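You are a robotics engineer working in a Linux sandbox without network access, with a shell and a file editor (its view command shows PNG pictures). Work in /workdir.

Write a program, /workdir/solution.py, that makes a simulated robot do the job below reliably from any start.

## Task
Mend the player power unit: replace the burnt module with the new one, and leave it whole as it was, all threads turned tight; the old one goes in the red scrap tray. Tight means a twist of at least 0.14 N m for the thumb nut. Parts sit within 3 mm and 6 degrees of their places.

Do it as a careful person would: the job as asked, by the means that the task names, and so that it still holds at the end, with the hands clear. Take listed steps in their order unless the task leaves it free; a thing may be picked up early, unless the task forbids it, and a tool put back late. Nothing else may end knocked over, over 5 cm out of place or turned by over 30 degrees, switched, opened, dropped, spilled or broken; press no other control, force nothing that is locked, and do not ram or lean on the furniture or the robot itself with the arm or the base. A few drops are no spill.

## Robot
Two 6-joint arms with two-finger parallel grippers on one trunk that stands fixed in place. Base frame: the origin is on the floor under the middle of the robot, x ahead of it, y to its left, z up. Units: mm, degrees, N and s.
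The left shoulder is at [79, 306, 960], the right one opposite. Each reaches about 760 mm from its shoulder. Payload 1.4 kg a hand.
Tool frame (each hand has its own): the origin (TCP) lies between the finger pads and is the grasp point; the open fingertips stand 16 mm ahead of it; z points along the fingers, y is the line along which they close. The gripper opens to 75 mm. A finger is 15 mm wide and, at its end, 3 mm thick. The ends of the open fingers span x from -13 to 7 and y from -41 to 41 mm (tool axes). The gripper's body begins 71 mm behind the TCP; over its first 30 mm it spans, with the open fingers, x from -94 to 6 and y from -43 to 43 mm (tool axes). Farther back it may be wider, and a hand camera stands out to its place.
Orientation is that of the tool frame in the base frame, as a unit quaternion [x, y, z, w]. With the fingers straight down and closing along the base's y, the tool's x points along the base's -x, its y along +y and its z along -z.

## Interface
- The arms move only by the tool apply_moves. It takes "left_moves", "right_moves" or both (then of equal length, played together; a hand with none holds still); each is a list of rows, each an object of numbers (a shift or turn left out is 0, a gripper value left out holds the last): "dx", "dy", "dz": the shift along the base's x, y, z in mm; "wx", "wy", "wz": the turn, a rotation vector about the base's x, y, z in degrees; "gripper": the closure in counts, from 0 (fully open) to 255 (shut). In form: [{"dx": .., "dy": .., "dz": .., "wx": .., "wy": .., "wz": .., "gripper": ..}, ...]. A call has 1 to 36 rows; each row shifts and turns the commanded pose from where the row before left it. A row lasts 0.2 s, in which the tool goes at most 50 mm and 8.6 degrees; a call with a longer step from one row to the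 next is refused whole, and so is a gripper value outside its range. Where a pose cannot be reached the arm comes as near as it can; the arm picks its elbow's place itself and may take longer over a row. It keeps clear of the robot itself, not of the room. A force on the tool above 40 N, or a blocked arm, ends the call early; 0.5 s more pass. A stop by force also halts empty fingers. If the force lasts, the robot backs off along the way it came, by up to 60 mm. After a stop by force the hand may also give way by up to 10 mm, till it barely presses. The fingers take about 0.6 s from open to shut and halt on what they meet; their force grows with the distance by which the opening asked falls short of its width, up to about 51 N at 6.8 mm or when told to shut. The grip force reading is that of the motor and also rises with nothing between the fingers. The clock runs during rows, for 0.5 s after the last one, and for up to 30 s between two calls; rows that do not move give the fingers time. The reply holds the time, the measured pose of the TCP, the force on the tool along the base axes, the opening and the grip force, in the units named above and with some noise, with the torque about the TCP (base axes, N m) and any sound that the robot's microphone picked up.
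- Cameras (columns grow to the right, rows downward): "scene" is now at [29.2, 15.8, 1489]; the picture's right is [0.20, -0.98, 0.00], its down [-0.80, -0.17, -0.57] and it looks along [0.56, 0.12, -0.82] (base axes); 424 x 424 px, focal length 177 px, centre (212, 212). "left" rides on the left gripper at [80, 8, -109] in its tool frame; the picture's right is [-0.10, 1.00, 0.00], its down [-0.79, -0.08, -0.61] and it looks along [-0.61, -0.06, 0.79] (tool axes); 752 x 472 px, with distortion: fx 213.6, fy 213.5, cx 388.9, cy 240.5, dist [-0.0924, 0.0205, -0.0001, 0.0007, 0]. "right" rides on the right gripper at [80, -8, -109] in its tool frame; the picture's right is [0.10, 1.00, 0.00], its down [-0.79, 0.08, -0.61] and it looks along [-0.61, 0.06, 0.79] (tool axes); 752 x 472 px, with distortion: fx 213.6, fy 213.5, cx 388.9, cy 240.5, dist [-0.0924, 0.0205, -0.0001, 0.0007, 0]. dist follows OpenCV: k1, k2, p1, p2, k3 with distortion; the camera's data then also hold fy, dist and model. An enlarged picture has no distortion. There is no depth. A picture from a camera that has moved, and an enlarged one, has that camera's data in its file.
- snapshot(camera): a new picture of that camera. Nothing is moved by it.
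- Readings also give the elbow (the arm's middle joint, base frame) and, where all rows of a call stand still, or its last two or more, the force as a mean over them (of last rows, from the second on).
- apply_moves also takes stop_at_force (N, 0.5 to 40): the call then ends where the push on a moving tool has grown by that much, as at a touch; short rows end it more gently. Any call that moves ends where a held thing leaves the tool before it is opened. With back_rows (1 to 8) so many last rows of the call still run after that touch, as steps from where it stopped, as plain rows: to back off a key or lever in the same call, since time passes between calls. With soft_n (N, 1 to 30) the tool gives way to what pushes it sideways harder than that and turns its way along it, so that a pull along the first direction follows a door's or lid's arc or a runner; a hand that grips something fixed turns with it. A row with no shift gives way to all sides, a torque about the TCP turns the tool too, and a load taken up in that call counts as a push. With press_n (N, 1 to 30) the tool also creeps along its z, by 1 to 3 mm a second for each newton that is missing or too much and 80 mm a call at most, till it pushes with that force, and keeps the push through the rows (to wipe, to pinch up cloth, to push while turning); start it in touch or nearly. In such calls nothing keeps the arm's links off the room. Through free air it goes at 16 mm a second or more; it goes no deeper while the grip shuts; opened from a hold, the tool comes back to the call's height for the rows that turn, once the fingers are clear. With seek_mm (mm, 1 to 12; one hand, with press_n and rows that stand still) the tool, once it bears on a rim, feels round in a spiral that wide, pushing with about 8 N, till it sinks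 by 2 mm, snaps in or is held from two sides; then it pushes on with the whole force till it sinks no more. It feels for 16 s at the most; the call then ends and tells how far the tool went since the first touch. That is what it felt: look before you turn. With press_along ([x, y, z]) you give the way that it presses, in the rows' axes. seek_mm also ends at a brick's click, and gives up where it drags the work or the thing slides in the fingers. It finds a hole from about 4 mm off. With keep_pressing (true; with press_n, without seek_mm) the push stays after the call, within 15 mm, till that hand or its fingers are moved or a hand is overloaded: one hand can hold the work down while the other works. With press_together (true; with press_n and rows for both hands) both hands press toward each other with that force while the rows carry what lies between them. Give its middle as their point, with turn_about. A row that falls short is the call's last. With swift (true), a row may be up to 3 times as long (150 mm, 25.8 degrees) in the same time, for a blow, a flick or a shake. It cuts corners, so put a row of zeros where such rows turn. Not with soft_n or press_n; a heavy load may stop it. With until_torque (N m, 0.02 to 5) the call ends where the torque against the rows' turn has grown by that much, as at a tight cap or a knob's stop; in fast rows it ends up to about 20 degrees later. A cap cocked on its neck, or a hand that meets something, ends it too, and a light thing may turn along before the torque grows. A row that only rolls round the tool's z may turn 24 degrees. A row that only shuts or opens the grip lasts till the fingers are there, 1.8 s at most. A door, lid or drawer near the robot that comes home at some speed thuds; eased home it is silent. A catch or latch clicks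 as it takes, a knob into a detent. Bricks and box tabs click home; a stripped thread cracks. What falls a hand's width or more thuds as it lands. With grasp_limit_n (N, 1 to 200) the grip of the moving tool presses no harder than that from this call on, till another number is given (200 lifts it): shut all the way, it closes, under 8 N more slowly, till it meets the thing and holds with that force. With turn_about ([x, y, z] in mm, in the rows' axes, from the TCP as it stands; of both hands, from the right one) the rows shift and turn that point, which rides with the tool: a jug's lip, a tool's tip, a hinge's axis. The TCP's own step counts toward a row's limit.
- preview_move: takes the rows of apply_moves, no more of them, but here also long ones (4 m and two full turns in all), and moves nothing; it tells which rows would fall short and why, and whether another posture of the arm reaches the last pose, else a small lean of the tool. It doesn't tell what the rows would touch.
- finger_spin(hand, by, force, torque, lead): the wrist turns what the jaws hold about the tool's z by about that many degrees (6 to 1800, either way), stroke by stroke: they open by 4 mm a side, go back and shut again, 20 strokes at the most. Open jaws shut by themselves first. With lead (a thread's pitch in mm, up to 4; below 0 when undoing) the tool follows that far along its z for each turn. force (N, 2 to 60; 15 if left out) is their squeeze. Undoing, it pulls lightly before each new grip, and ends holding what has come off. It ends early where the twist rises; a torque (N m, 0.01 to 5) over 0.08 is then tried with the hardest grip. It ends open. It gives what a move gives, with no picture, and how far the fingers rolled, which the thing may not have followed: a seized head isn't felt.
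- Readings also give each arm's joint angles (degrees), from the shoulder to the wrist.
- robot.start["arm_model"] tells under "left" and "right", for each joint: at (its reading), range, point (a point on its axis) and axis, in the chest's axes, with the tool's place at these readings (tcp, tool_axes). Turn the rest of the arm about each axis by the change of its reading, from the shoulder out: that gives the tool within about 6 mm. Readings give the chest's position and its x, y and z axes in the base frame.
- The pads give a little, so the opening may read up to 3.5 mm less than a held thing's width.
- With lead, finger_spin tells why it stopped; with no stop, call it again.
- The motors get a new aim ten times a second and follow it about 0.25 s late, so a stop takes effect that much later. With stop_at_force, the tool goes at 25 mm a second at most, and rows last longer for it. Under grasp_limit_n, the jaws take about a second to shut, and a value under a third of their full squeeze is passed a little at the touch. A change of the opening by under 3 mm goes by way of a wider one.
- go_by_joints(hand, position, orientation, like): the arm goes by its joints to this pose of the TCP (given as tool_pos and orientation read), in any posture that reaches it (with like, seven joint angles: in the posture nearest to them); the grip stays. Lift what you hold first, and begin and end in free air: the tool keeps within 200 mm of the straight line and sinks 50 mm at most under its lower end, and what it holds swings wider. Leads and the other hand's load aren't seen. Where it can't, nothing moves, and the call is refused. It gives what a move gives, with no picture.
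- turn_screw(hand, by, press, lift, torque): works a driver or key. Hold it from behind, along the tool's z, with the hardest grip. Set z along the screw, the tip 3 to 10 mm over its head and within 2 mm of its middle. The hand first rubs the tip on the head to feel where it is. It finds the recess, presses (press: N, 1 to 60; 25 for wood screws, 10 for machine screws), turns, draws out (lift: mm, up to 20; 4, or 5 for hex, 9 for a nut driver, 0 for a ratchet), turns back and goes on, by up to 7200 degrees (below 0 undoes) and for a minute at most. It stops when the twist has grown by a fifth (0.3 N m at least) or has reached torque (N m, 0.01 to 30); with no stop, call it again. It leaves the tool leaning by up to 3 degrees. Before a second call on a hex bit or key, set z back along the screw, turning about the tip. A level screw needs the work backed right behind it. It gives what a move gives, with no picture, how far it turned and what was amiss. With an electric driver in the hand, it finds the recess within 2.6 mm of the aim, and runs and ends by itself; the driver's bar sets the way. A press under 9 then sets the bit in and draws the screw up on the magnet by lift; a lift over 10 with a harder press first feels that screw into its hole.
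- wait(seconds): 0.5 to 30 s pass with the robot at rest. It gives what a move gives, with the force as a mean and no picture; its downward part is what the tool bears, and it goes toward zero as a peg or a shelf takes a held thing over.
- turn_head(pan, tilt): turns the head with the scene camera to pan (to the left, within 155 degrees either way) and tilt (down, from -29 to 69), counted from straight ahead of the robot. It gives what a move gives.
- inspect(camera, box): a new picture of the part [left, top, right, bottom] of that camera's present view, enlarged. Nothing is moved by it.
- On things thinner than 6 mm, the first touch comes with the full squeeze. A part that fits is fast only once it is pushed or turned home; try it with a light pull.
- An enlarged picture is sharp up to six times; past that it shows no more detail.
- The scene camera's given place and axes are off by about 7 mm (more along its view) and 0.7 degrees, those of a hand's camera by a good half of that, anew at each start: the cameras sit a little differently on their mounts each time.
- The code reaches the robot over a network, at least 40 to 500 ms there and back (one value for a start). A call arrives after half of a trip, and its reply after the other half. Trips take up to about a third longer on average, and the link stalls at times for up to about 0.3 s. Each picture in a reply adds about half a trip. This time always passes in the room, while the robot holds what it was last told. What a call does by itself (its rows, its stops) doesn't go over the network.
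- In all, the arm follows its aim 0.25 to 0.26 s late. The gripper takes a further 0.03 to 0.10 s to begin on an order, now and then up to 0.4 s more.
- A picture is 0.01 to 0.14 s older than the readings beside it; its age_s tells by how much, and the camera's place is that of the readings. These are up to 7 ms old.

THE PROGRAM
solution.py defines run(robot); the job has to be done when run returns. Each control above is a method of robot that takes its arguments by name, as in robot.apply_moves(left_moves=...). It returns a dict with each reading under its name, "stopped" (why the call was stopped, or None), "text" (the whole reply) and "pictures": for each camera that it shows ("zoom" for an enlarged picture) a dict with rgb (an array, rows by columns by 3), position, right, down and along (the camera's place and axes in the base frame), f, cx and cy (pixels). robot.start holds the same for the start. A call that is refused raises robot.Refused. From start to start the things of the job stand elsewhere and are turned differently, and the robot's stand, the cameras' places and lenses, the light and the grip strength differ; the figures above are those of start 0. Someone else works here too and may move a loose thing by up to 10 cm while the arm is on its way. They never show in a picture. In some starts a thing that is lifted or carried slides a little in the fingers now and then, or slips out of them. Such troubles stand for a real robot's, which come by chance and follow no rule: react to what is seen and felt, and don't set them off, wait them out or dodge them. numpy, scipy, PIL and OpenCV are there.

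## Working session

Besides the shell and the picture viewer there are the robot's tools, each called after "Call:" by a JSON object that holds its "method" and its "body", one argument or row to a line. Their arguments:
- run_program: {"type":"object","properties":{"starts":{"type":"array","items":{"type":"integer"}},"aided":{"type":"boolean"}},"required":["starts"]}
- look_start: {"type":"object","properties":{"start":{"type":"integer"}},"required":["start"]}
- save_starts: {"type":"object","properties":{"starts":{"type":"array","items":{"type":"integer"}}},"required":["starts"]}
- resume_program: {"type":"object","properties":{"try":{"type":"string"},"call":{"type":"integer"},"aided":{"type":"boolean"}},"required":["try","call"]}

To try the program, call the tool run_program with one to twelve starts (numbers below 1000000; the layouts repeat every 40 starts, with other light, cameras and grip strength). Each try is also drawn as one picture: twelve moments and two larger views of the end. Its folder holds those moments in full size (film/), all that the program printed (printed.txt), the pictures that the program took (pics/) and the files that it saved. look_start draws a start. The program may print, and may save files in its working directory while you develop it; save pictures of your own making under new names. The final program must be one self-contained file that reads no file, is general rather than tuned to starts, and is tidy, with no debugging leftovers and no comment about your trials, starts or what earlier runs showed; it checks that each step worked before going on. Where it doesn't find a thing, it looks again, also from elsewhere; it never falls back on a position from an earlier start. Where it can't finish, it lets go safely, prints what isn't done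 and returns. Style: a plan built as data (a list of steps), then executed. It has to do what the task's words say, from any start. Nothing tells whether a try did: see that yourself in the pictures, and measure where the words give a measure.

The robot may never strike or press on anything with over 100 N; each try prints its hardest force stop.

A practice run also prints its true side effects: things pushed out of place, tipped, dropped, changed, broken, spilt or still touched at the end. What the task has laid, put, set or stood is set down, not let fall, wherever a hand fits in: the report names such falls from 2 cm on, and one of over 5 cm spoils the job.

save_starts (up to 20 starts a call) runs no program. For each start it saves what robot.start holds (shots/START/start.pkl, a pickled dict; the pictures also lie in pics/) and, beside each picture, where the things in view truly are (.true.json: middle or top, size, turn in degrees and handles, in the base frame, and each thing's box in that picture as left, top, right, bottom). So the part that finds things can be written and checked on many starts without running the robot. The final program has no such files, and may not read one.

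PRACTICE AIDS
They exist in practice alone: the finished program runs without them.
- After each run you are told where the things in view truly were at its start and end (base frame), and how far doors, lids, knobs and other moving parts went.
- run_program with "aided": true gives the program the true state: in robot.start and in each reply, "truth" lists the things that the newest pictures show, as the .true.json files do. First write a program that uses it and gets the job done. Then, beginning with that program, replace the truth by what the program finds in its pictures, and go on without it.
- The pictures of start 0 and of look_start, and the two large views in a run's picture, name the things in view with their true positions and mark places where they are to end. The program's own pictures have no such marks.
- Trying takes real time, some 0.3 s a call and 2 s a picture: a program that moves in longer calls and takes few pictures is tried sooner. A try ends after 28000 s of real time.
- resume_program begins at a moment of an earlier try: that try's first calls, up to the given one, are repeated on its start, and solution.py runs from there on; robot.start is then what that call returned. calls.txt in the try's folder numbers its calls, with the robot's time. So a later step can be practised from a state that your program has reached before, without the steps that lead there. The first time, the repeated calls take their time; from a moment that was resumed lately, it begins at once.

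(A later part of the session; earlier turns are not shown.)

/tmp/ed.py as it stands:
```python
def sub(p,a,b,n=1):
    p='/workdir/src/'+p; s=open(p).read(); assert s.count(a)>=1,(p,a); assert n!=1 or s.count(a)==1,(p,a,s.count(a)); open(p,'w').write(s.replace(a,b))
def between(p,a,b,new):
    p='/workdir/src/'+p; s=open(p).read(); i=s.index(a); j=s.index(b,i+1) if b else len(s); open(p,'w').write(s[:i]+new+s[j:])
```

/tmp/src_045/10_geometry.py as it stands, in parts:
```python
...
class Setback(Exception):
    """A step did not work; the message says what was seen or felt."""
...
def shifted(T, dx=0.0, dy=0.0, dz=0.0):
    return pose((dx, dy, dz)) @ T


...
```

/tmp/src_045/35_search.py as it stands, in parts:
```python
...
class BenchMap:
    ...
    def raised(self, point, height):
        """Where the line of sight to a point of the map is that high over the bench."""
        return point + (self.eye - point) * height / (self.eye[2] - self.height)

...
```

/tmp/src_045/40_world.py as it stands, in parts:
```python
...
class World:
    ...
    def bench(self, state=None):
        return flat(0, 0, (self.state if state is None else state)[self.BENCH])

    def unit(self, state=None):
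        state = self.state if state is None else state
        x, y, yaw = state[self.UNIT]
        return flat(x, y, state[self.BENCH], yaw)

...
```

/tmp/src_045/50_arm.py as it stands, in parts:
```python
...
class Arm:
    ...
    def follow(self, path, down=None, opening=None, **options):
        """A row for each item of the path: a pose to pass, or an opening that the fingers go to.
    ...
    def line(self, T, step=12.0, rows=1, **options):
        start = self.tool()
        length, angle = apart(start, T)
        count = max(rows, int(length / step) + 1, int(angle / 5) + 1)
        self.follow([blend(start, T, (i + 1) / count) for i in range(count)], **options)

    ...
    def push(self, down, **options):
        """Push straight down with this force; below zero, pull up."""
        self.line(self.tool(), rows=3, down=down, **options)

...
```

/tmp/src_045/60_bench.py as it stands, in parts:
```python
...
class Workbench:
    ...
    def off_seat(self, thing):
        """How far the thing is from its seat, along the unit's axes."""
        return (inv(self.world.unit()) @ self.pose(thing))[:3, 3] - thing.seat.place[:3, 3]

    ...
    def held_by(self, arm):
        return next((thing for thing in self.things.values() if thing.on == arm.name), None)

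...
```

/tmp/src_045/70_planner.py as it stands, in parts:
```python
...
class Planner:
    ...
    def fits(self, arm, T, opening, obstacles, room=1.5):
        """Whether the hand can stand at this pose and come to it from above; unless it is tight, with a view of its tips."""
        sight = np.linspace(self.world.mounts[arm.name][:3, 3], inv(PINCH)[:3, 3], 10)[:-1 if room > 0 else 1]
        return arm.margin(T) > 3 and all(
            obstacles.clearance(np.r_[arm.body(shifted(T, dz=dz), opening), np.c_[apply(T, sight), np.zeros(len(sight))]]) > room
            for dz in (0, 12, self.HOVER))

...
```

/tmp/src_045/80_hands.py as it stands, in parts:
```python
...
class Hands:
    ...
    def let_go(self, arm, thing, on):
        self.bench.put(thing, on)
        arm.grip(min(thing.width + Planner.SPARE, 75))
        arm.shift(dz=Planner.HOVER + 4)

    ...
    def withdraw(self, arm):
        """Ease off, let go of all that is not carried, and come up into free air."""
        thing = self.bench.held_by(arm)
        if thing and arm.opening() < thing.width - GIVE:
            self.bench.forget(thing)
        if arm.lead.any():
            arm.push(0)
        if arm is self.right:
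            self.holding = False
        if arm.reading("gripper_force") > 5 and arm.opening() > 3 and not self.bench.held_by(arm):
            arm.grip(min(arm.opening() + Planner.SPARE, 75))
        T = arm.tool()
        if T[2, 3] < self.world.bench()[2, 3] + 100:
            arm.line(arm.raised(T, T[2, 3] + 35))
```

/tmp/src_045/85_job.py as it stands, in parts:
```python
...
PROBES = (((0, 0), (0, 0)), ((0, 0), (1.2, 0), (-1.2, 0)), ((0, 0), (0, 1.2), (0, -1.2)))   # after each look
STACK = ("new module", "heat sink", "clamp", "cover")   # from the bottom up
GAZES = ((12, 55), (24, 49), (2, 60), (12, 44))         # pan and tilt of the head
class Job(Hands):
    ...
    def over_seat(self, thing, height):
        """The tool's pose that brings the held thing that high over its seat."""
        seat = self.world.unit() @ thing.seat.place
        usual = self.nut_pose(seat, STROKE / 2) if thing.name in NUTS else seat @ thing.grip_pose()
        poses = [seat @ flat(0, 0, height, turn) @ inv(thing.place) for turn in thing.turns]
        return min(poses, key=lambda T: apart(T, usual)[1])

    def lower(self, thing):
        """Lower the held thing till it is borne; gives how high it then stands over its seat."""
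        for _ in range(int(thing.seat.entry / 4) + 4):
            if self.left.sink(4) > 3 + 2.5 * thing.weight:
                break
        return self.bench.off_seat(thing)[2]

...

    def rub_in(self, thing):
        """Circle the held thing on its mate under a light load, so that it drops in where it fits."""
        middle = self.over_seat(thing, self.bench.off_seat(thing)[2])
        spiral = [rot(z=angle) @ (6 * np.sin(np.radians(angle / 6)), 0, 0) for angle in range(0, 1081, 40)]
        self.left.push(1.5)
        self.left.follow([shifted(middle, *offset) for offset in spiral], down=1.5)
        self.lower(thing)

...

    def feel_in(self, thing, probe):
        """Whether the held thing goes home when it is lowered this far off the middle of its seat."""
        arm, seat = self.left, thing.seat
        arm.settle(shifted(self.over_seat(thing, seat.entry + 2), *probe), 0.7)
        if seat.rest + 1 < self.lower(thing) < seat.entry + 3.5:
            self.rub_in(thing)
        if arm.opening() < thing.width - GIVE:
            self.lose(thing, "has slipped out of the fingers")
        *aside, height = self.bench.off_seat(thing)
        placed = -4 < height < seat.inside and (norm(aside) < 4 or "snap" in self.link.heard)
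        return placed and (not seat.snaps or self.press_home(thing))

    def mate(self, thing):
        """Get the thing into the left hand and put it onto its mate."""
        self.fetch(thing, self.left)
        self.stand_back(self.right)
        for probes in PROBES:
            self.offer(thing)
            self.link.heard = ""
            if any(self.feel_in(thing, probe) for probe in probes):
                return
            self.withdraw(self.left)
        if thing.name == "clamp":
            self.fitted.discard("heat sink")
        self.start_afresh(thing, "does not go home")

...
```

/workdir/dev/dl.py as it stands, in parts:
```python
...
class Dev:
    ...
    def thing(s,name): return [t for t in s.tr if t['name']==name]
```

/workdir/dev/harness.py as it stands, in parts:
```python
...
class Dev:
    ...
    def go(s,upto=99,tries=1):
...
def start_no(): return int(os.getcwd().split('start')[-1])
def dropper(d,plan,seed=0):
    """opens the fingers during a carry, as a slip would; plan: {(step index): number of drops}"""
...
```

```bash
cd /workdir; cat > /tmp/e.py <<'E'
import sys; sys.path.insert(0,'dev')
from ed import *
J='src/85_job.py'; H='src/80_hands.py'
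sub(J,'''STACK = (''','''SPIRAL = [rot(z=angle) @ (6 * np.sin(np.radians(angle / 6)), 0, 0) for angle in range(0, 1081, 40)]     # out and in
STAR = [rot(z=angle / 6) @ (4 * np.sin(np.radians(angle)), 0, 0) for angle in range(0, 1081, 40)]       # to and fro
STACK = (''')
between(J,'    def rub_in(self, thing):','    def feel_in(','''    def rub(self, thing, offsets, load):
        """Move the held thing about on its mate under a light load, so that it goes in where it fits."""
        middle = self.over_seat(thing, self.bench.off_seat(thing)[2])
        self.left.push(load)
        self.left.follow([shifted(middle, *offset) for offset in offsets], down=load)

    def press_home(self, thing):
        """Whether it snaps in under a push, and then stands a pull that is lighter than the unit."""
        for force in (3, 5.5, 8):
            self.left.push(force)
            if "snap" not in self.link.heard and force > 3:
                self.rub(thing, STAR, force / 2)
            if "snap" in self.link.heard:
                break
        self.left.push(-2)
        return "snap" in self.link.heard and self.bench.off_seat(thing)[2] < 3

''')
sub(J,'''            self.rub_in(thing)
''','''            self.rub(thing, SPIRAL, 1.5)
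            self.lower(thing)
''')
sub(H,'''            arm.line(arm.raised(T, T[2, 3] + 35))
''','''            self.link.heard = ""
            arm.line(arm.raised(T, T[2, 3] + 35))
            if "snap" in self.link.heard and self.bench.held_by(arm):
                arm.line(T, step=6)
                self.let_go(arm, thing, "unit")
                raise Setback(f"the {thing.name} has caught in the unit")
''')
E
python3 /tmp/e.py; diff -r /tmp/src_045 src; cat > solution.py <<'F'
import sys; sys.path.insert(0,'/workdir/dev')
from harness import *
DROPS={44:{10:1},45:{12:1},49:{11:1},60:{13:1},63:{4:1},69:{7:1},78:{9:1}}
def run(robot):
    d=Dev(robot); dropper(d,DROPS.get(start_no(),{}),start_no()); d.go(tries=2)
F
```

```text
Traceback (most recent call last):
  File "/tmp/e.py", line 4, in <module>
    sub(J,'''STACK = (''','''SPIRAL = [rot(z=angle) @ (6 * np.sin(np.radians(angle / 6)), 0, 0) for angle in range(0, 1081, 40)]     # out and in
    ~~~^^^^^^^^^^^^^^^^^^^^^^^^^^^^^^^^^^^^^^^^^^^^^^^^^^^^^^^^^^^^^^^^^^^^^^^^^^^^^^^^^^^^^^^^^^^^^^^^^^^^^^^^^^^^^^^^^^^^^^^^^^^^^^^^^^^^^^^^^^
    STAR = [rot(z=angle / 6) @ (4 * np.sin(np.radians(angle)), 0, 0) for angle in range(0, 1081, 40)]       # to and fro
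    ^^^^^^^^^^^^^^^^^^^^^^^^^^^^^^^^^^^^^^^^^^^^^^^^^^^^^^^^^^^^^^^^^^^^^^^^^^^^^^^^^^^^^^^^^^^^^^^^^^^^^^^^^^^^^^^^^^^^
    STACK = (''')
    ^^^^^^^^^^^^^
  File "/workdir/dev/ed.py", line 2, in sub
    p='/workdir/src/'+p; s=open(p).read(); assert s.count(a)>=1,(p,a); assert n!=1 or s.count(a)==1,(p,a,s.count(a)); open(p,'w').write(s.replace(a,b))
                           ~~~~^^^
FileNotFoundError: [Errno 2] No such file or directory: '/workdir/src/src/85_job.py'
```

```bash
cd /workdir; sed -i "s#J='src/85_job.py'; H='src/80_hands.py'#J='85_job.py'; H='80_hands.py'#" /tmp/e.py; cat dev/ed.py; python3 /tmp/e.py; diff -r /tmp/src_045 src; cd dev; python3 -c "import core"
```

```text
def sub(p,a,b,n=1):
    p='/workdir/src/'+p; s=open(p).read(); assert s.count(a)>=1,(p,a); assert n!=1 or s.count(a)==1,(p,a,s.count(a)); open(p,'w').write(s.replace(a,b))
def between(p,a,b,new):
    p='/workdir/src/'+p; s=open(p).read(); i=s.index(a); j=s.index(b,i+1) if b else len(s); open(p,'w').write(s[:i]+new+s[j:])
diff -r /tmp/src_045/80_hands.py src/80_hands.py
268a269
>             self.link.heard = ""
269a271,274
>             if "snap" in self.link.heard and self.bench.held_by(arm):
>                 arm.line(T, step=6)
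>                 self.let_go(arm, thing, "unit")
>                 raise Setback(f"the {thing.name} has caught in the unit")
diff -r /tmp/src_045/85_job.py src/85_job.py
10a11,12
> SPIRAL = [rot(z=angle) @ (6 * np.sin(np.radians(angle / 6)), 0, 0) for angle in range(0, 1081, 40)]     # out and in
> STAR = [rot(z=angle / 6) @ (4 * np.sin(np.radians(angle)), 0, 0) for angle in range(0, 1081, 40)]       # to and fro
265,266c267,268
<     def rub_in(self, thing):
<         """Circle the held thing on its mate under a light load, so that it drops in where it fits."""
---
>     def rub(self, thing, offsets, load):
>         """Move the held thing about on its mate under a light load, so that it goes in where it fits."""
268,271c270,271
<         spiral = [rot(z=angle) @ (6 * np.sin(np.radians(angle / 6)), 0, 0) for angle in range(0, 1081, 40)]
<         self.left.push(1.5)
<         self.left.follow([shifted(middle, *offset) for offset in spiral], down=1.5)
<         self.lower(thing)
---
>         self.left.push(load)
>         self.left.follow([shifted(middle, *offset) for offset in offsets], down=load)
276a277,278
>             if "snap" not in self.link.heard and force > 3:
>                 self.rub(thing, STAR, force / 2)
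278,281c280,282
<                 self.left.push(-2)
<                 return self.bench.off_seat(thing)[2] < 3
<         self.left.push(0)
<         return False
---
>                 break
>         self.left.push(-2)
>         return "snap" in self.link.heard and self.bench.off_seat(thing)[2] < 3
288c289,290
<             self.rub_in(thing)
---
>             self.rub(thing, SPIRAL, 1.5)
>             self.lower(thing)
```

Call:
{"method": "run_program", "body": {
  "starts": [53,44,45,49,60,63,69,78],
  "aided": true
}}

```text
start 53: the program ran to its end; ended at 1225 s after 769 calls; force stops 0; side effects: none; picture: runs/046_start53/film.png
truly, at the start (base frame, mm): power unit case middle [537.0, 145.0, 780.0], turned -116.0 degrees; vented cover middle [537.0, 145.0, 793.0], turned -116.0 degrees; new module middle [569.0, -106.0, 757.0], turned 78.0 degrees; thumb nut middle [571.0, 215.0, 809.0], turned -116.0 degrees; thumb nut middle [503.0, 75.0, 809.0], turned -116.0 degrees; red scrap tray top [490.0, -75.0, 754.0], turned -90.0 degrees; scrap tray middle [490.0, -75.0, 760.0], turned -90.0 degrees; parts pad middle [615.0, -55.0, 754.0], turned -90.0 degrees; power unit leaflet middle [539.0, -375.0, 883.0], turned -90.0 degrees
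truly, at the end (base frame, mm): power unit case middle [533.0, 146.0, 780.0], turned -115.0 degrees; heat sink middle [536.0, 167.0, 781.0], turned -115.0 degrees; vented cover middle [533.0, 147.0, 793.0], turned -115.0 degrees; new module middle [536.0, 167.0, 771.0], turned -115.0 degrees; heat sink clamp middle [536.0, 167.0, 789.0], turned -115.0 degrees; thumb nut middle [566.0, 217.0, 809.0], turned 131.0 degrees; thumb nut middle [500.0, 76.0, 809.0], turned -132.0 degrees; burnt module middle [494.0, -79.0, 761.0], turned -42.0 degrees; red scrap tray top [490.0, -75.0, 754.0], turned -90.0 degrees; power unit leaflet middle [539.0, -375.0, 883.0], turned -90.0 degrees
truly, parts that move: pump release button slides from 0 (shut) to 2 (open) mm: -0 at the start, -0 to -0 on the way, -0 at the end; pump plunger slides from 0 (shut) to 36 (open) mm: -0 at the start, -0 to -0 on the way, -0 at the end; tweezers leg turns from 0 (shut) to 4 (open) degrees: -0 at the start, -0 to -0 on the way, -0 at the end; narrow ribbon cable turns from -12 (shut) to 80 (open) degrees: 2 at the start, 2 to 2 on the way, 2 at the end
reached step 16 1225.3 #769

start 44: the program ran to its end; ended at 556 s after 282 calls; force stops 0; side effects: none; picture: runs/046_start44/film.png
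truly, at the start (base frame, mm): power unit case middle [479.0, 111.0, 780.0], turned -123.0 degrees; heat sink middle [485.0, 131.0, 781.0], turned -123.0 degrees; vented cover middle [479.0, 111.0, 793.0], turned -123.0 degrees; new module middle [572.0, -168.0, 757.0], turned 180.0 degrees; thumb nut middle [522.0, 176.0, 809.0], turned -123.0 degrees; thumb nut middle [437.0, 46.0, 809.0], turned -123.0 degrees; red scrap tray top [467.0, -128.0, 754.0], turned -66.0 degrees; scrap tray middle [467.0, -128.0, 760.0], turned -66.0 degrees; parts pad middle [565.0, -105.0, 754.0], turned -90.0 degrees
truly, at the end (base frame, mm): power unit case middle [444.0, 229.0, 780.0], turned -92.0 degrees; heat sink middle [439.0, 249.0, 781.0], turned -92.0 degrees; vented cover middle [462.0, 553.0, 777.0], turned -58.0 degrees; new module middle [572.0, -168.0, 757.0], turned 180.0 degrees; heat sink clamp middle [439.0, 249.0, 789.0], turned -92.0 degrees; thumb nut middle [463.0, 370.0, 757.0], turned 106.0 degrees; thumb nut middle [517.0, 375.0, 757.0], turned -22.0 degrees; burnt module middle [439.0, 249.0, 771.0], turned -92.0 degrees; red scrap tray top [467.0, -128.0, 754.0], turned -66.0 degrees; power unit leaflet middle [489.0, -425.0, 883.0], turned -90.0 degrees; scrap tray middle [467.0, -128.0, 760.0], turned -66.0 degrees
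truly, parts that move: pump release button slides from 0 (shut) to 2 (open) mm: -0 at the start, -0 to -0 on the way, -0 at the end; pump plunger slides from 0 (shut) to 36 (open) mm: -0 at the start, -0 to -0 on the way, -0 at the end; narrow ribbon cable turns from -12 (shut) to 80 (open) degrees: 2 at the start, 2 to 2 on the way, 2 at the end; wide ribbon cable turns from -12 (shut) to 80 (open) degrees: -0 at the start, -0 to -0 on the way, -0 at the end; tweezers leg turns from 0 (shut) to 4 (open) degrees: -0 at the start, -0 to -0 on the way, -0 at the end
take_off clamp: the power unit does not show where it stood
take_off clamp: the power unit is not in sight
take_off clamp: the power unit does not show where it stood
take_off clamp: the power unit is not in sight
take_off clamp: the power unit is not in sight
take_off clamp: the power unit is not in sight
take_off clamp: the power unit does not show where it stood
take_off clamp: the power unit is not in sight
take_off clamp: the power unit is not in sight
take_off clamp: the power unit is not in sight
take_off clamp: the power unit does not show where it stood
take_off clamp: the power unit is not in sight

start 45: the program ran to its end; ended at 1311 s after 690 calls; force stops 0; side effects: none; picture: runs/046_start45/film.png
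truly, at the start (base frame, mm): power unit case middle [395.0, 135.0, 780.0], turned -99.0 degrees; heat sink middle [392.0, 155.0, 781.0], turned -99.0 degrees; vented cover middle [395.0, 135.0, 793.0], turned -99.0 degrees; new module middle [496.0, -90.0, 757.0], turned 46.0 degrees; thumb nut middle [407.0, 212.0, 809.0], turned -99.0 degrees; thumb nut middle [382.0, 58.0, 809.0], turned -99.0 degrees; red scrap tray top [365.0, -46.0, 754.0], turned -121.0 degrees; scrap tray middle [365.0, -46.0, 760.0], turned -121.0 degrees; parts pad middle [465.0, -55.0, 754.0], turned -90.0 degrees; power unit leaflet middle [382.0, -354.0, 883.0], turned -93.0 degrees; soldering iron middle [618.0, -155.0, 789.0], turned 0.0 degrees; player front panel middle [672.0, 172.0, 789.0], turned -5.0 degrees; large cross screwdriver middle [624.0, 126.0, 795.0], turned -178.0 degrees; solder reel middle [586.0, -228.0, 761.0], turned 0.0 degrees; player top cover middle [687.0, 80.0, 765.0], turned -95.0 degrees; iron stand middle [629.0, -155.0, 779.0], turned -90.0 degrees
truly, at the end (base frame, mm): power unit case middle [396.0, 131.0, 780.0], turned -101.0 degrees; heat sink middle [394.0, 152.0, 781.0], turned -102.0 degrees; vented cover middle [396.0, 131.0, 793.0], turned -101.0 degrees; new module middle [394.0, 152.0, 771.0], turned -102.0 degrees; heat sink clamp middle [394.0, 152.0, 789.0], turned -101.0 degrees; thumb nut middle [411.0, 208.0, 809.0], turned 145.0 degrees; thumb nut middle [382.0, 55.0, 809.0], turned 69.0 degrees; burnt module middle [368.0, -49.0, 761.0], turned -51.0 degrees; red scrap tray top [365.0, -46.0, 754.0], turned -121.0 degrees; power unit leaflet middle [382.0, -354.0, 883.0], turned -93.0 degrees; scrap tray middle [365.0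, -46.0, 760.0], turned -121.0 degrees
truly, parts that move: tweezers leg turns from 0 (shut) to 4 (open) degrees: -0 at the start, -0 to -0 on the way, -0 at the end; meter dial turns from 0 (shut) to 180 (open) degrees: 90 at the start, 90 to 90 on the way, 90 at the end; pump release button slides from 0 (shut) to 2 (open) mm: -0 at the start, -0 to -0 on the way, -0 at the end; pump plunger slides from 0 (shut) to 36 (open) mm: -0 at the start, -0 to -0 on the way, -0 at the end; narrow ribbon cable turns from -12 (shut) to 80 (open) degrees: 2 at the start, 2 to 2 on the way, 2 at the end; wide ribbon cable turns from -12 (shut) to 80 (open) degrees: -0 at the start, -0 to -0 on the way, -0 at the end
screw_on right nut: the left arm DROP TEST row 12 of 15
screw_on right nut: the right nut is not where it was taken to be
reached step 16 1311.0 #690

start 49: the program ran to its end; ended at 1234 s after 694 calls; force stops 0; side effects: none; picture: runs/046_start49/film.png
truly, at the start (base frame, mm): power unit case middle [492.0, 25.0, 780.0], turned -120.0 degrees; heat sink middle [496.0, 45.0, 781.0], turned -120.0 degrees; vented cover middle [492.0, 25.0, 793.0], turned -120.0 degrees; new module middle [575.0, -270.0, 757.0], turned -110.0 degrees; thumb nut middle [531.0, 93.0, 809.0], turned -120.0 degrees; thumb nut middle [453.0, -43.0, 809.0], turned -120.0 degrees; red scrap tray top [440.0, -225.0, 754.0], turned -90.0 degrees; scrap tray middle [440.0, -225.0, 760.0], turned -90.0 degrees; parts pad middle [565.0, -205.0, 754.0], turned -90.0 degrees
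truly, at the end (base frame, mm): power unit case middle [489.0, 24.0, 780.0], turned -120.0 degrees; heat sink middle [494.0, 44.0, 781.0], turned -120.0 degrees; vented cover middle [489.0, 23.0, 793.0], turned -120.0 degrees; new module middle [494.0, 44.0, 771.0], turned -120.0 degrees; heat sink clamp middle [494.0, 44.0, 789.0], turned -121.0 degrees; thumb nut middle [529.0, 91.0, 809.0], turned 101.0 degrees; thumb nut middle [450.0, -43.0, 809.0], turned 94.0 degrees; burnt module middle [445.0, -226.0, 761.0], turned -54.0 degrees; red scrap tray top [441.0, -227.0, 754.0], turned -90.0 degrees; scrap tray middle [441.0, -227.0, 760.0], turned -90.0 degrees; power unit leaflet middle [489.0, -525.0, 883.0], turned -90.0 degrees
truly, parts that move: narrow ribbon cable turns from -12 (shut) to 80 (open) degrees: 2 at the start, 2 to 2 on the way, 2 at the end; wide ribbon cable turns from -12 (shut) to 80 (open) degrees: -0 at the start, -0 to -0 on the way, -0 at the end; tweezers leg turns from 0 (shut) to 4 (open) degrees: -0 at the start, -0 to -0 on the way, -0 at the end; pump release button slides from 0 (shut) to 2 (open) mm: -0 at the start, -0 to -0 on the way, -0 at the end; pump plunger slides from 0 (shut) to 36 (open) mm: -0 at the start, -0 to -0 on the way, -0 at the end
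fit cover: the left arm DROP TEST row 0 of 16
reached step 16 1234.1 #694

start 60: the program ran to its end; ended at 1339 s after 794 calls; force stops 0; side effects: none; picture: runs/046_start60/film.png
truly, at the start (base frame, mm): power unit case middle [488.0, 102.0, 780.0], turned -71.0 degrees; vented cover middle [488.0, 102.0, 793.0], turned -71.0 degrees; new module middle [438.0, -220.0, 757.0], turned 113.0 degrees; thumb nut middle [463.0, 176.0, 809.0], turned -71.0 degrees; thumb nut middle [513.0, 28.0, 809.0], turned -71.0 degrees; red scrap tray top [468.0, -124.0, 754.0], turned 95.0 degrees; scrap tray middle [468.0, -124.0, 760.0], turned 95.0 degrees; parts pad middle [565.0, -155.0, 754.0], turned -90.0 degrees
truly, at the end (base frame, mm): power unit case middle [484.0, 107.0, 780.0], turned -73.0 degrees; heat sink middle [473.0, 124.0, 781.0], turned -73.0 degrees; vented cover middle [484.0, 107.0, 793.0], turned -73.0 degrees; new module middle [473.0, 124.0, 771.0], turned -73.0 degrees; heat sink clamp middle [473.0, 124.0, 789.0], turned -73.0 degrees; thumb nut middle [461.0, 181.0, 809.0], turned -67.0 degrees; thumb nut middle [508.0, 32.0, 809.0], turned -90.0 degrees; burnt module middle [467.0, -119.0, 761.0], turned -48.0 degrees; red scrap tray top [469.0, -125.0, 754.0], turned 95.0 degrees; power unit leaflet middle [489.0, -475.0, 883.0], turned -90.0 degrees; scrap tray middle [469.0, -125.0, 760.0], turned 95.0 degrees
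truly, parts that move: meter dial turns from 0 (shut) to 180 (open) degrees: 90 at the start, 90 to 90 on the way, 90 at the end; narrow ribbon cable turns from -12 (shut) to 80 (open) degrees: 2 at the start, 2 to 2 on the way, 2 at the end; pump release button slides from 0 (shut) to 2 (open) mm: -0 at the start, -0 to -0 on the way, -0 at the end; pump plunger slides from 0 (shut) to 36 (open) mm: -0 at the start, -0 to -0 on the way, -0 at the end; wide ribbon cable turns from -12 (shut) to 80 (open) degrees: -0 at the start, -0 to -0 on the way, -0 at the end; tweezers leg turns from 0 (shut) to 4 (open) degrees: -0 at the start, -0 to -0 on the way, -0 at the end; top grey drawer unit drawer slides from 0 (shut) to 455 (open) mm: 0 at the start, 0 to 0 on the way, 0 at the end
fit new module: the new module does not show where it lay
screw_on left nut: the left arm DROP TEST row 2 of 13
reached step 16 1339.2 #794

start 63: the program ran to its end; ended at 1743 s after 621 calls; force stops 0; side effects: none; picture: runs/046_start63/film.png
truly, at the start (base frame, mm): power unit case middle [474.0, 182.0, 780.0], turned -39.0 degrees; vented cover middle [474.0, 182.0, 793.0], turned -39.0 degrees; new module middle [536.0, -120.0, 757.0], turned 75.0 degrees; heat sink clamp middle [455.0, 190.0, 789.0], turned -39.0 degrees; thumb nut middle [414.0, 231.0, 809.0], turned -39.0 degrees; thumb nut middle [535.0, 133.0, 809.0], turned -39.0 degrees; red scrap tray top [440.0, -75.0, 754.0], turned -90.0 degrees; scrap tray middle [440.0, -75.0, 760.0], turned -90.0 degrees; parts pad middle [565.0, -55.0, 754.0], turned -90.0 degrees; power unit leaflet middle [489.0, -375.0, 883.0], turned -90.0 degrees
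truly, at the end (base frame, mm): power unit case middle [433.0, 220.0, 780.0], turned -96.0 degrees; heat sink middle [430.0, 241.0, 781.0], turned -96.0 degrees; vented cover middle [459.0, 361.0, 795.0], turned -66.0 degrees; new module middle [536.0, -120.0, 757.0], turned 75.0 degrees; heat sink clamp middle [429.0, 241.0, 789.0], turned -96.0 degrees; thumb nut middle [455.0, 381.0, 757.0], turned -133.0 degrees; thumb nut middle [501.0, 397.0, 758.0], turned -35.0 degrees; burnt module middle [429.0, 241.0, 771.0], turned -96.0 degrees; red scrap tray top [440.0, -75.0, 754.0], turned -90.0 degrees; power unit leaflet middle [489.0, -375.0, 883.0], turned -90.0 degrees; tweezers leg middle [814.0, 409.0, 755.0], turned to -0.0 degrees (shut 0.0, open 4.0); steel tweezers middle [803.0, 408.0, 751.0], turned -173.0 degrees; player front panel middle [772.0, 172.0, 789.0], turned -5.0 degrees; steel rule middle [811.0, 278.0, 751.0], turned -172.0 degrees; desoldering pump middle [770.0, 578.0, 759.0], turned -34.0 degrees; pump release button middle [786.0, 567.0, 771.0], slid to -0.0 (shut 0.0, open 2.0)
truly, parts that move: pump release button slides from 0 (shut) to 2 (open) mm: -0 at the start, -0 to -0 on the way, -0 at the end; tweezers leg turns from 0 (shut) to 4 (open) degrees: -0 at the start, -0 to -0 on the way, -0 at the end; pump plunger slides from 0 (shut) to 36 (open) mm: -0 at the start, -0 to -0 on the way, -0 at the end; narrow ribbon cable turns from -12 (shut) to 80 (open) degrees: 2 at the start, 2 to 2 on the way, 2 at the end; wide ribbon cable turns from -12 (shut) to 80 (open) degrees: -0 at the start, -0 to -0 on the way, -0 at the end; top grey drawer unit drawer slides from 0 (shut) to 455 (open) mm: 0 at the start, 0 to 0 on the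 way, 0 at the end
take_off cover: the left arm DROP TEST row 6 of 16
take_off cover: the cover is not to be found
take_off cover: the cover is not to be found
take_off cover: the cover is not to be found
take_off cover: the cover is not to be found
take_off cover: the cover is not to be found
take_off cover: the cover is not to be found
take_off cover: the cover is not to be found
take_off cover: the cover is not to be found
take_off cover: the cover is not to be found
take_off cover: the cover is not to be found
take_off cover: the cover is not to be found

start 69: the program ran to its end; ended at 1408 s after 716 calls; force stops 0; side effects: none; picture: runs/046_start69/film.png
truly, at the start (base frame, mm): power unit case middle [436.0, 122.0, 780.0], turned -78.0 degrees; heat sink middle [426.0, 140.0, 781.0], turned -78.0 degrees; vented cover middle [436.0, 122.0, 793.0], turned -78.0 degrees; new module middle [533.0, -149.0, 760.0], turned 16.0 degrees; thumb nut middle [419.0, 198.0, 809.0], turned -78.0 degrees; thumb nut middle [453.0, 45.0, 809.0], turned -78.0 degrees; red scrap tray top [429.0, -64.0, 754.0], turned -92.0 degrees; scrap tray middle [429.0, -64.0, 760.0], turned -92.0 degrees; parts pad middle [515.0, -104.0, 754.0], turned -90.0 degrees; power unit leaflet middle [413.0, -401.0, 883.0], turned -91.0 degrees; soldering iron middle [667.0, -205.0, 789.0], turned 0.0 degrees; solder reel middle [636.0, -278.0, 761.0], turned 0.0 degrees; iron stand middle [679.0, -205.0, 779.0], turned -90.0 degrees
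truly, at the end (base frame, mm): power unit case middle [435.0, 116.0, 780.0], turned -79.0 degrees; heat sink middle [425.0, 135.0, 781.0], turned -79.0 degrees; vented cover middle [436.0, 116.0, 793.0], turned -79.0 degrees; new module middle [425.0, 135.0, 771.0], turned -79.0 degrees; heat sink clamp middle [425.0, 135.0, 789.0], turned -79.0 degrees; thumb nut middle [420.0, 193.0, 809.0], turned -56.0 degrees; thumb nut middle [450.0, 40.0, 809.0], turned 143.0 degrees; burnt module middle [434.0, -67.0, 761.0], turned -45.0 degrees; red scrap tray top [430.0, -65.0, 754.0], turned -92.0 degrees; power unit leaflet middle [413.0, -401.0, 883.0], turned -91.0 degrees; scrap tray middle [430.0, -65.0, 760.0], turned -92.0 degrees
truly, parts that move: tweezers leg turns from 0 (shut) to 4 (open) degrees: -0 at the start, -0 to -0 on the way, -0 at the end; pump release button slides from 0 (shut) to 2 (open) mm: -0 at the start, -0 to -0 on the way, -0 at the end; pump plunger slides from 0 (shut) to 36 (open) mm: -0 at the start, -0 to -0 on the way, -0 at the end; narrow ribbon cable turns from -12 (shut) to 80 (open) degrees: 2 at the start, 2 to 2 on the way, 2 at the end; wide ribbon cable turns from -12 (shut) to 80 (open) degrees: -0 at the start, -0 to -0 on the way, -0 at the end
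scrap burnt module: the left arm DROP TEST row 0 of 14
scrap burnt module: the burnt module lies on its seat
reached step 16 1408.1 #716

start 78: the program ran to its end; ended at 1708 s after 819 calls; force stops 0; side effects: none; picture: runs/046_start78/film.png
truly, at the start (base frame, mm): power unit case middle [436.0, 130.0, 780.0], turned -89.0 degrees; heat sink middle [430.0, 150.0, 781.0], turned -89.0 degrees; vented cover middle [436.0, 130.0, 793.0], turned -89.0 degrees; new module middle [473.0, -117.0, 757.0], turned 153.0 degrees; thumb nut middle [435.0, 208.0, 809.0], turned -89.0 degrees; thumb nut middle [438.0, 52.0, 809.0], turned -89.0 degrees; red scrap tray top [390.0, -75.0, 754.0], turned -90.0 degrees; scrap tray middle [390.0, -75.0, 760.0], turned -90.0 degrees; parts pad middle [515.0, -55.0, 754.0], turned -90.0 degrees; power unit leaflet middle [427.0, -366.0, 883.0], turned -91.0 degrees; soldering iron middle [668.0, -155.0, 789.0], turned 0.0 degrees; player front panel middle [722.0, 172.0, 789.0], turned -5.0 degrees
truly, at the end (base frame, mm): power unit case middle [439.0, 138.0, 780.0], turned -89.0 degrees; heat sink middle [433.0, 157.0, 781.0], turned 91.0 degrees; vented cover middle [439.0, 138.0, 793.0], turned -89.0 degrees; new module middle [432.0, 157.0, 771.0], turned -89.0 degrees; heat sink clamp middle [432.0, 157.0, 789.0], turned -89.0 degrees; thumb nut middle [437.0, 216.0, 809.0], turned -70.0 degrees; thumb nut middle [440.0, 60.0, 809.0], turned -104.0 degrees; burnt module middle [397.0, -81.0, 761.0], turned -49.0 degrees; red scrap tray top [392.0, -78.0, 754.0], turned -90.0 degrees; power unit leaflet middle [427.0, -366.0, 883.0], turned -91.0 degrees; scrap tray middle [392.0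, -78.0, 760.0], turned -90.0 degrees
truly, parts that move: pump release button slides from 0 (shut) to 2 (open) mm: -0 at the start, -0 to -0 on the way, -0 at the end; pump plunger slides from 0 (shut) to 36 (open) mm: -0 at the start, -0 to -0 on the way, -0 at the end; tweezers leg turns from 0 (shut) to 4 (open) degrees: -0 at the start, -0 to -0 on the way, -0 at the end; narrow ribbon cable turns from -12 (shut) to 80 (open) degrees: 2 at the start, 2 to 2 on the way, 2 at the end
fit heat sink: the left arm DROP TEST row 10 of 16
fit heat sink: the heat sink does not come into a good grip
reached step 16 1707.4 #819
```

```bash
cd /workdir; awk '/===== 4/{f=1} f' runs/046_start44/log.txt | cut -c1-170 | head -75
```

```text
===== 4 ('take_off', 'cover') 333.4 #157 03:38:31 cpu 69
343.5 #158 l travel<close_in U [ 1.4 -0.4 97.3] F [-0.2, -0.7, 0.9] op 58.6   
343.5 #159 v049_cover l sc 1.00 n 589 d [-1.  -2.  -1.5] [-0.1  0.3  0.1] 1.6s
346.7 #160 l settle<close_in U [-0.2 -2.  73.3] F [0.3, 0.5, 0.1] op 58.6   
347.6 #161 l settle<close_in U [-1.2  0.  72.7] F [0.3, 0.6, -0.3] op 58.6   
347.6 #162 v050_cover l sc 0.99 n 519 d [-0.5  0.2  0.3] [ 0.1 -0.   0.2] 0.1s
349.2 #163 l settle<close_in U [ 0.2  2.2 61.3] F [0.1, -0.9, -0.5] op 58.6   
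350.1 #164 l settle<close_in U [ 0.3 -1.4 59.1] F [-0.4, -0.7, -0.1] op 58.6   
351.1 #165 l settle<close_in U [-1.5 -1.4 59.8] F [-0.4, -1.1, 0.2] op 58.6   
351.9 #166 l settle<close_in U [-0.3 -1.  61.2] F [0.0, 0.4, -0.5] op 58.6   
353.2 #167 l grip<shut_on U [-0.2 -0.6 61.5] F [-1.3, 0.5, -0.9] op 43.8   
354.3 #168 l draw_off<free U [ 0.4  1.  73.2] F [-0.1, -0.9, -1.7] op 43.8 lead 5.5  
356.7 #169 l draw_off<free U [ -0.6   0.2 117.1] F [-0.8, 0.5, -2.0] op 43.8 lead 5.7  
356.7 #170 v051_cover l sc 0.98 n 512 d [-0.5  0.4 -0.1] [0.2 0.1 0. ] 1.4s
363.9 #171 l travel<set_down U [-319.5   -1.2   64.1] F [0.0, 0.0, -1.6] op 43.8   
363.9 #172 v052_cover l sc 0.94 n 513 d [-1.  -0.3 -0.1] [0.2 0.2 0.2] 1.3s
366.9 #173 l set_down<lay_down U [-322.9   -1.1   49.4] F [-0.7, -1.1, -1.3] op 43.8   
368.0 #174 l sink<set_down U [-324.1    1.2   46.9] F [-0.9, -1.8, 1.0] op 43.8   
369.3 #175 l push<set_down U [-325.5    0.9   47.6] F [0.7, -0.1, -1.6] op 43.8 lead -1.7  
370.4 #176 l grip<let_go U [-325.8    0.9   47.7] F [-0.8, 0.3, -0.1] op 57.7 lead -2.4  
371.9 #177 l shift<let_go U [-330.     4.    87.5] F [-0.3, -0.5, 0.8] op 57.7   
371.9 #178 v053_cover l sc 0.92 n 598 d [-0.6 -1.2  1.1] [ 0.3  0.6 -0. ] 4.9s
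===== 5 ('take_off', 'clamp') 371.9 #178 03:39:32 cpu 81
379.2 #179 l travel<stand_back U [-202.7 -215.6  226.4] F [-0.1, 0.2, 0.1] op 57.7   
384.2 #180 r travel<hold_unit U [ 67.6 -19.  124.3] F [-0.9, -1.4, 0.1] op 39.8   
384.2 #181 v054_fingers r sc 0.93 n 114 d [-6.2  1.2  3.7] [ 0.2  0.1 -0.1] 1.0s
384.2 #182 v055_case r sc 0.65 n 359 d [  4.2  11.5 -36.4] [-1.6 -1.7 -0.3] 6.6s
391.9 #183 r travel<hold_unit U [34.9  8.3 73.1] F [0.7, 0.5, 0.6] op 0.0   
391.9 #184 v056_case r sc 0.33 n 311 d [-0.3  2.4  2.7] [-0.   0.1 -0.3] 1.6s
391.9 #185 v057_case r sc 0.52 n 307 d [-11.7   5.6   9.1] [-0.   0.5  0.8] 3.0s
391.9 #186 v058_case r sc 0.50 n 312 d [-15.6   7.1   4.2] [-0.   0.2 -0.3] 10.2s
!!!!! take_off clamp: the power unit does not show where it stood
402.4 #187 r withdraw<recover U [ 35.9   7.1 103.7] F [-0.2, 0.5, -0.6] op 0.0   
408.8 #189 r travel<stand_back U [ 579.1 -215.9  227.3] F [0.2, 0.1, 0.3] op 0.0   
408.8 #193 v059_find_case s [] 0.7s
408.8 #193 v060_find_case s [] 0.0s
408.8 #193 v061_find_case s [] 0.0s
!!!!! take_off clamp: the power unit is not in sight
412.1 #198 v062_find_case s ['0.70 [448. 222. 778.] y-93 t0'] 1.3s
418.1 #199 l travel<go_over U [ -0.4   2.2 134.3] F [-0.7, -0.3, 0.6] op 49.6   
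418.1 #200 v063_tray l sc 0.98 n 127 d [-11.    6.4  -5. ] [ 0.8 -1.3 -0.2] 2.9s
418.1 #201 v064_fingers l sc 0.81 n 114 d [ 0. -0.  0.] [ 0.  0. -0.] 0.1s
418.1 #202 v065_case l sc 0.86 n 386 d [ 4.5 -0.3  0.6] [ 0.3  0.  -0.1] 5.4s
429.5 #203 l travel<stand_back U [-202.7 -214.3  223.8] F [0.5, 0.9, -0.2] op 49.6   
434.5 #204 r travel<hold_unit U [ 63.2 -14.9 125.3] F [0.8, -0.6, 0.1] op 40.0   
434.5 #205 v066_fingers r sc 0.98 n 114 d [-0.2  0.   0.3] [ 0.   0.1 -0. ] 0.1s
434.5 #206 v067_case r sc 0.66 n 339 d [-5.4  1.3  3.4] [0.2 0.1 0. ] 2.0s
439.1 #207 r travel<hold_unit U [33.2  3.9 70.8] F [0.0, -0.6, 1.5] op 0.2   
439.1 #208 v068_case r sc 0.37 n 319 d [-0.2  1.2  1.4] [ 0.   0.  -0.2] 1.9s
439.1 #209 v069_case r sc 0.45 n 348 d [-9.4  3.1  4.7] [ 0.   0.3 -2. ] 4.4s
439.1 #210 v070_case r sc 0.49 n 319 d [-11.1   5.    1.6] [-0.1  0.  -0.2] 4.1s
!!!!! take_off clamp: the power unit does not show where it stood
448.8 #211 r withdraw<recover U [ 33.8   5.2 106.4] F [1.0, 0.3, -1.5] op 0.2   
455.2 #213 r travel<stand_back U [ 583.1 -216.   227. ] F [0.1, -0.3, -0.2] op 0.2   
455.2 #217 v071_find_case s [] 1.0s
455.2 #217 v072_find_case s [] 0.0s
455.2 #217 v073_find_case s [] 0.0s
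!!!!! take_off clamp: the power unit is not in sight
458.6 #222 v074_find_case s [] 2.0s
458.6 #222 v075_find_case s [] 0.0s
458.6 #222 v076_find_case s [] 0.0s
!!!!! take_off clamp: the power unit is not in sight
461.8 #227 v077_find_case s [] 0.7s
461.8 #227 v078_find_case s [] 0.0s
461.8 #227 v079_find_case s [] 0.0s
!!!!! take_off clamp: the power unit is not in sight
465.1 #232 v080_find_case s ['0.72 [448. 222. 779.] y-93 t0'] 0.7s
471.0 #233 l travel<go_over U [  0.2  -0.9 134.6] F [-0.1, -1.0, -0.1] op 49.6   
471.0 #234 v081_tray l sc 0.99 n 127 d [ 0.2 -1.2  0.4] [-0.6  0.8  0.7] 2.7s
471.0 #235 v082_fingers l sc 0.74 n 114 d [ 0. -0.  0.] [ 0.  0. -0.] 0.2s
471.0 #236 v083_case l sc 0.89 n 371 d [ 1.9 -1.   0.2] [ 0.1 -0.   0. ] 3.6s
481.0 #237 l travel<stand_back U [-198.8 -214.7  224.3] F [0.1, 0.5, 0.1] op 49.6   
485.9 #238 r travel<hold_unit U [ 65.  -17.2 123.7] F [0.8, -0.4, -0.1] op 40.2   
485.9 #239 v084_fingers r sc 0.96 n 114 d [-0.1  0.   0.2] [0. 0. 0.] 0.1s
485.9 #240 v085_case r sc 0.64 n 328 d [-0.1  0.4  0.1] [ 0.  -0.  -0.1] 2.5s
```

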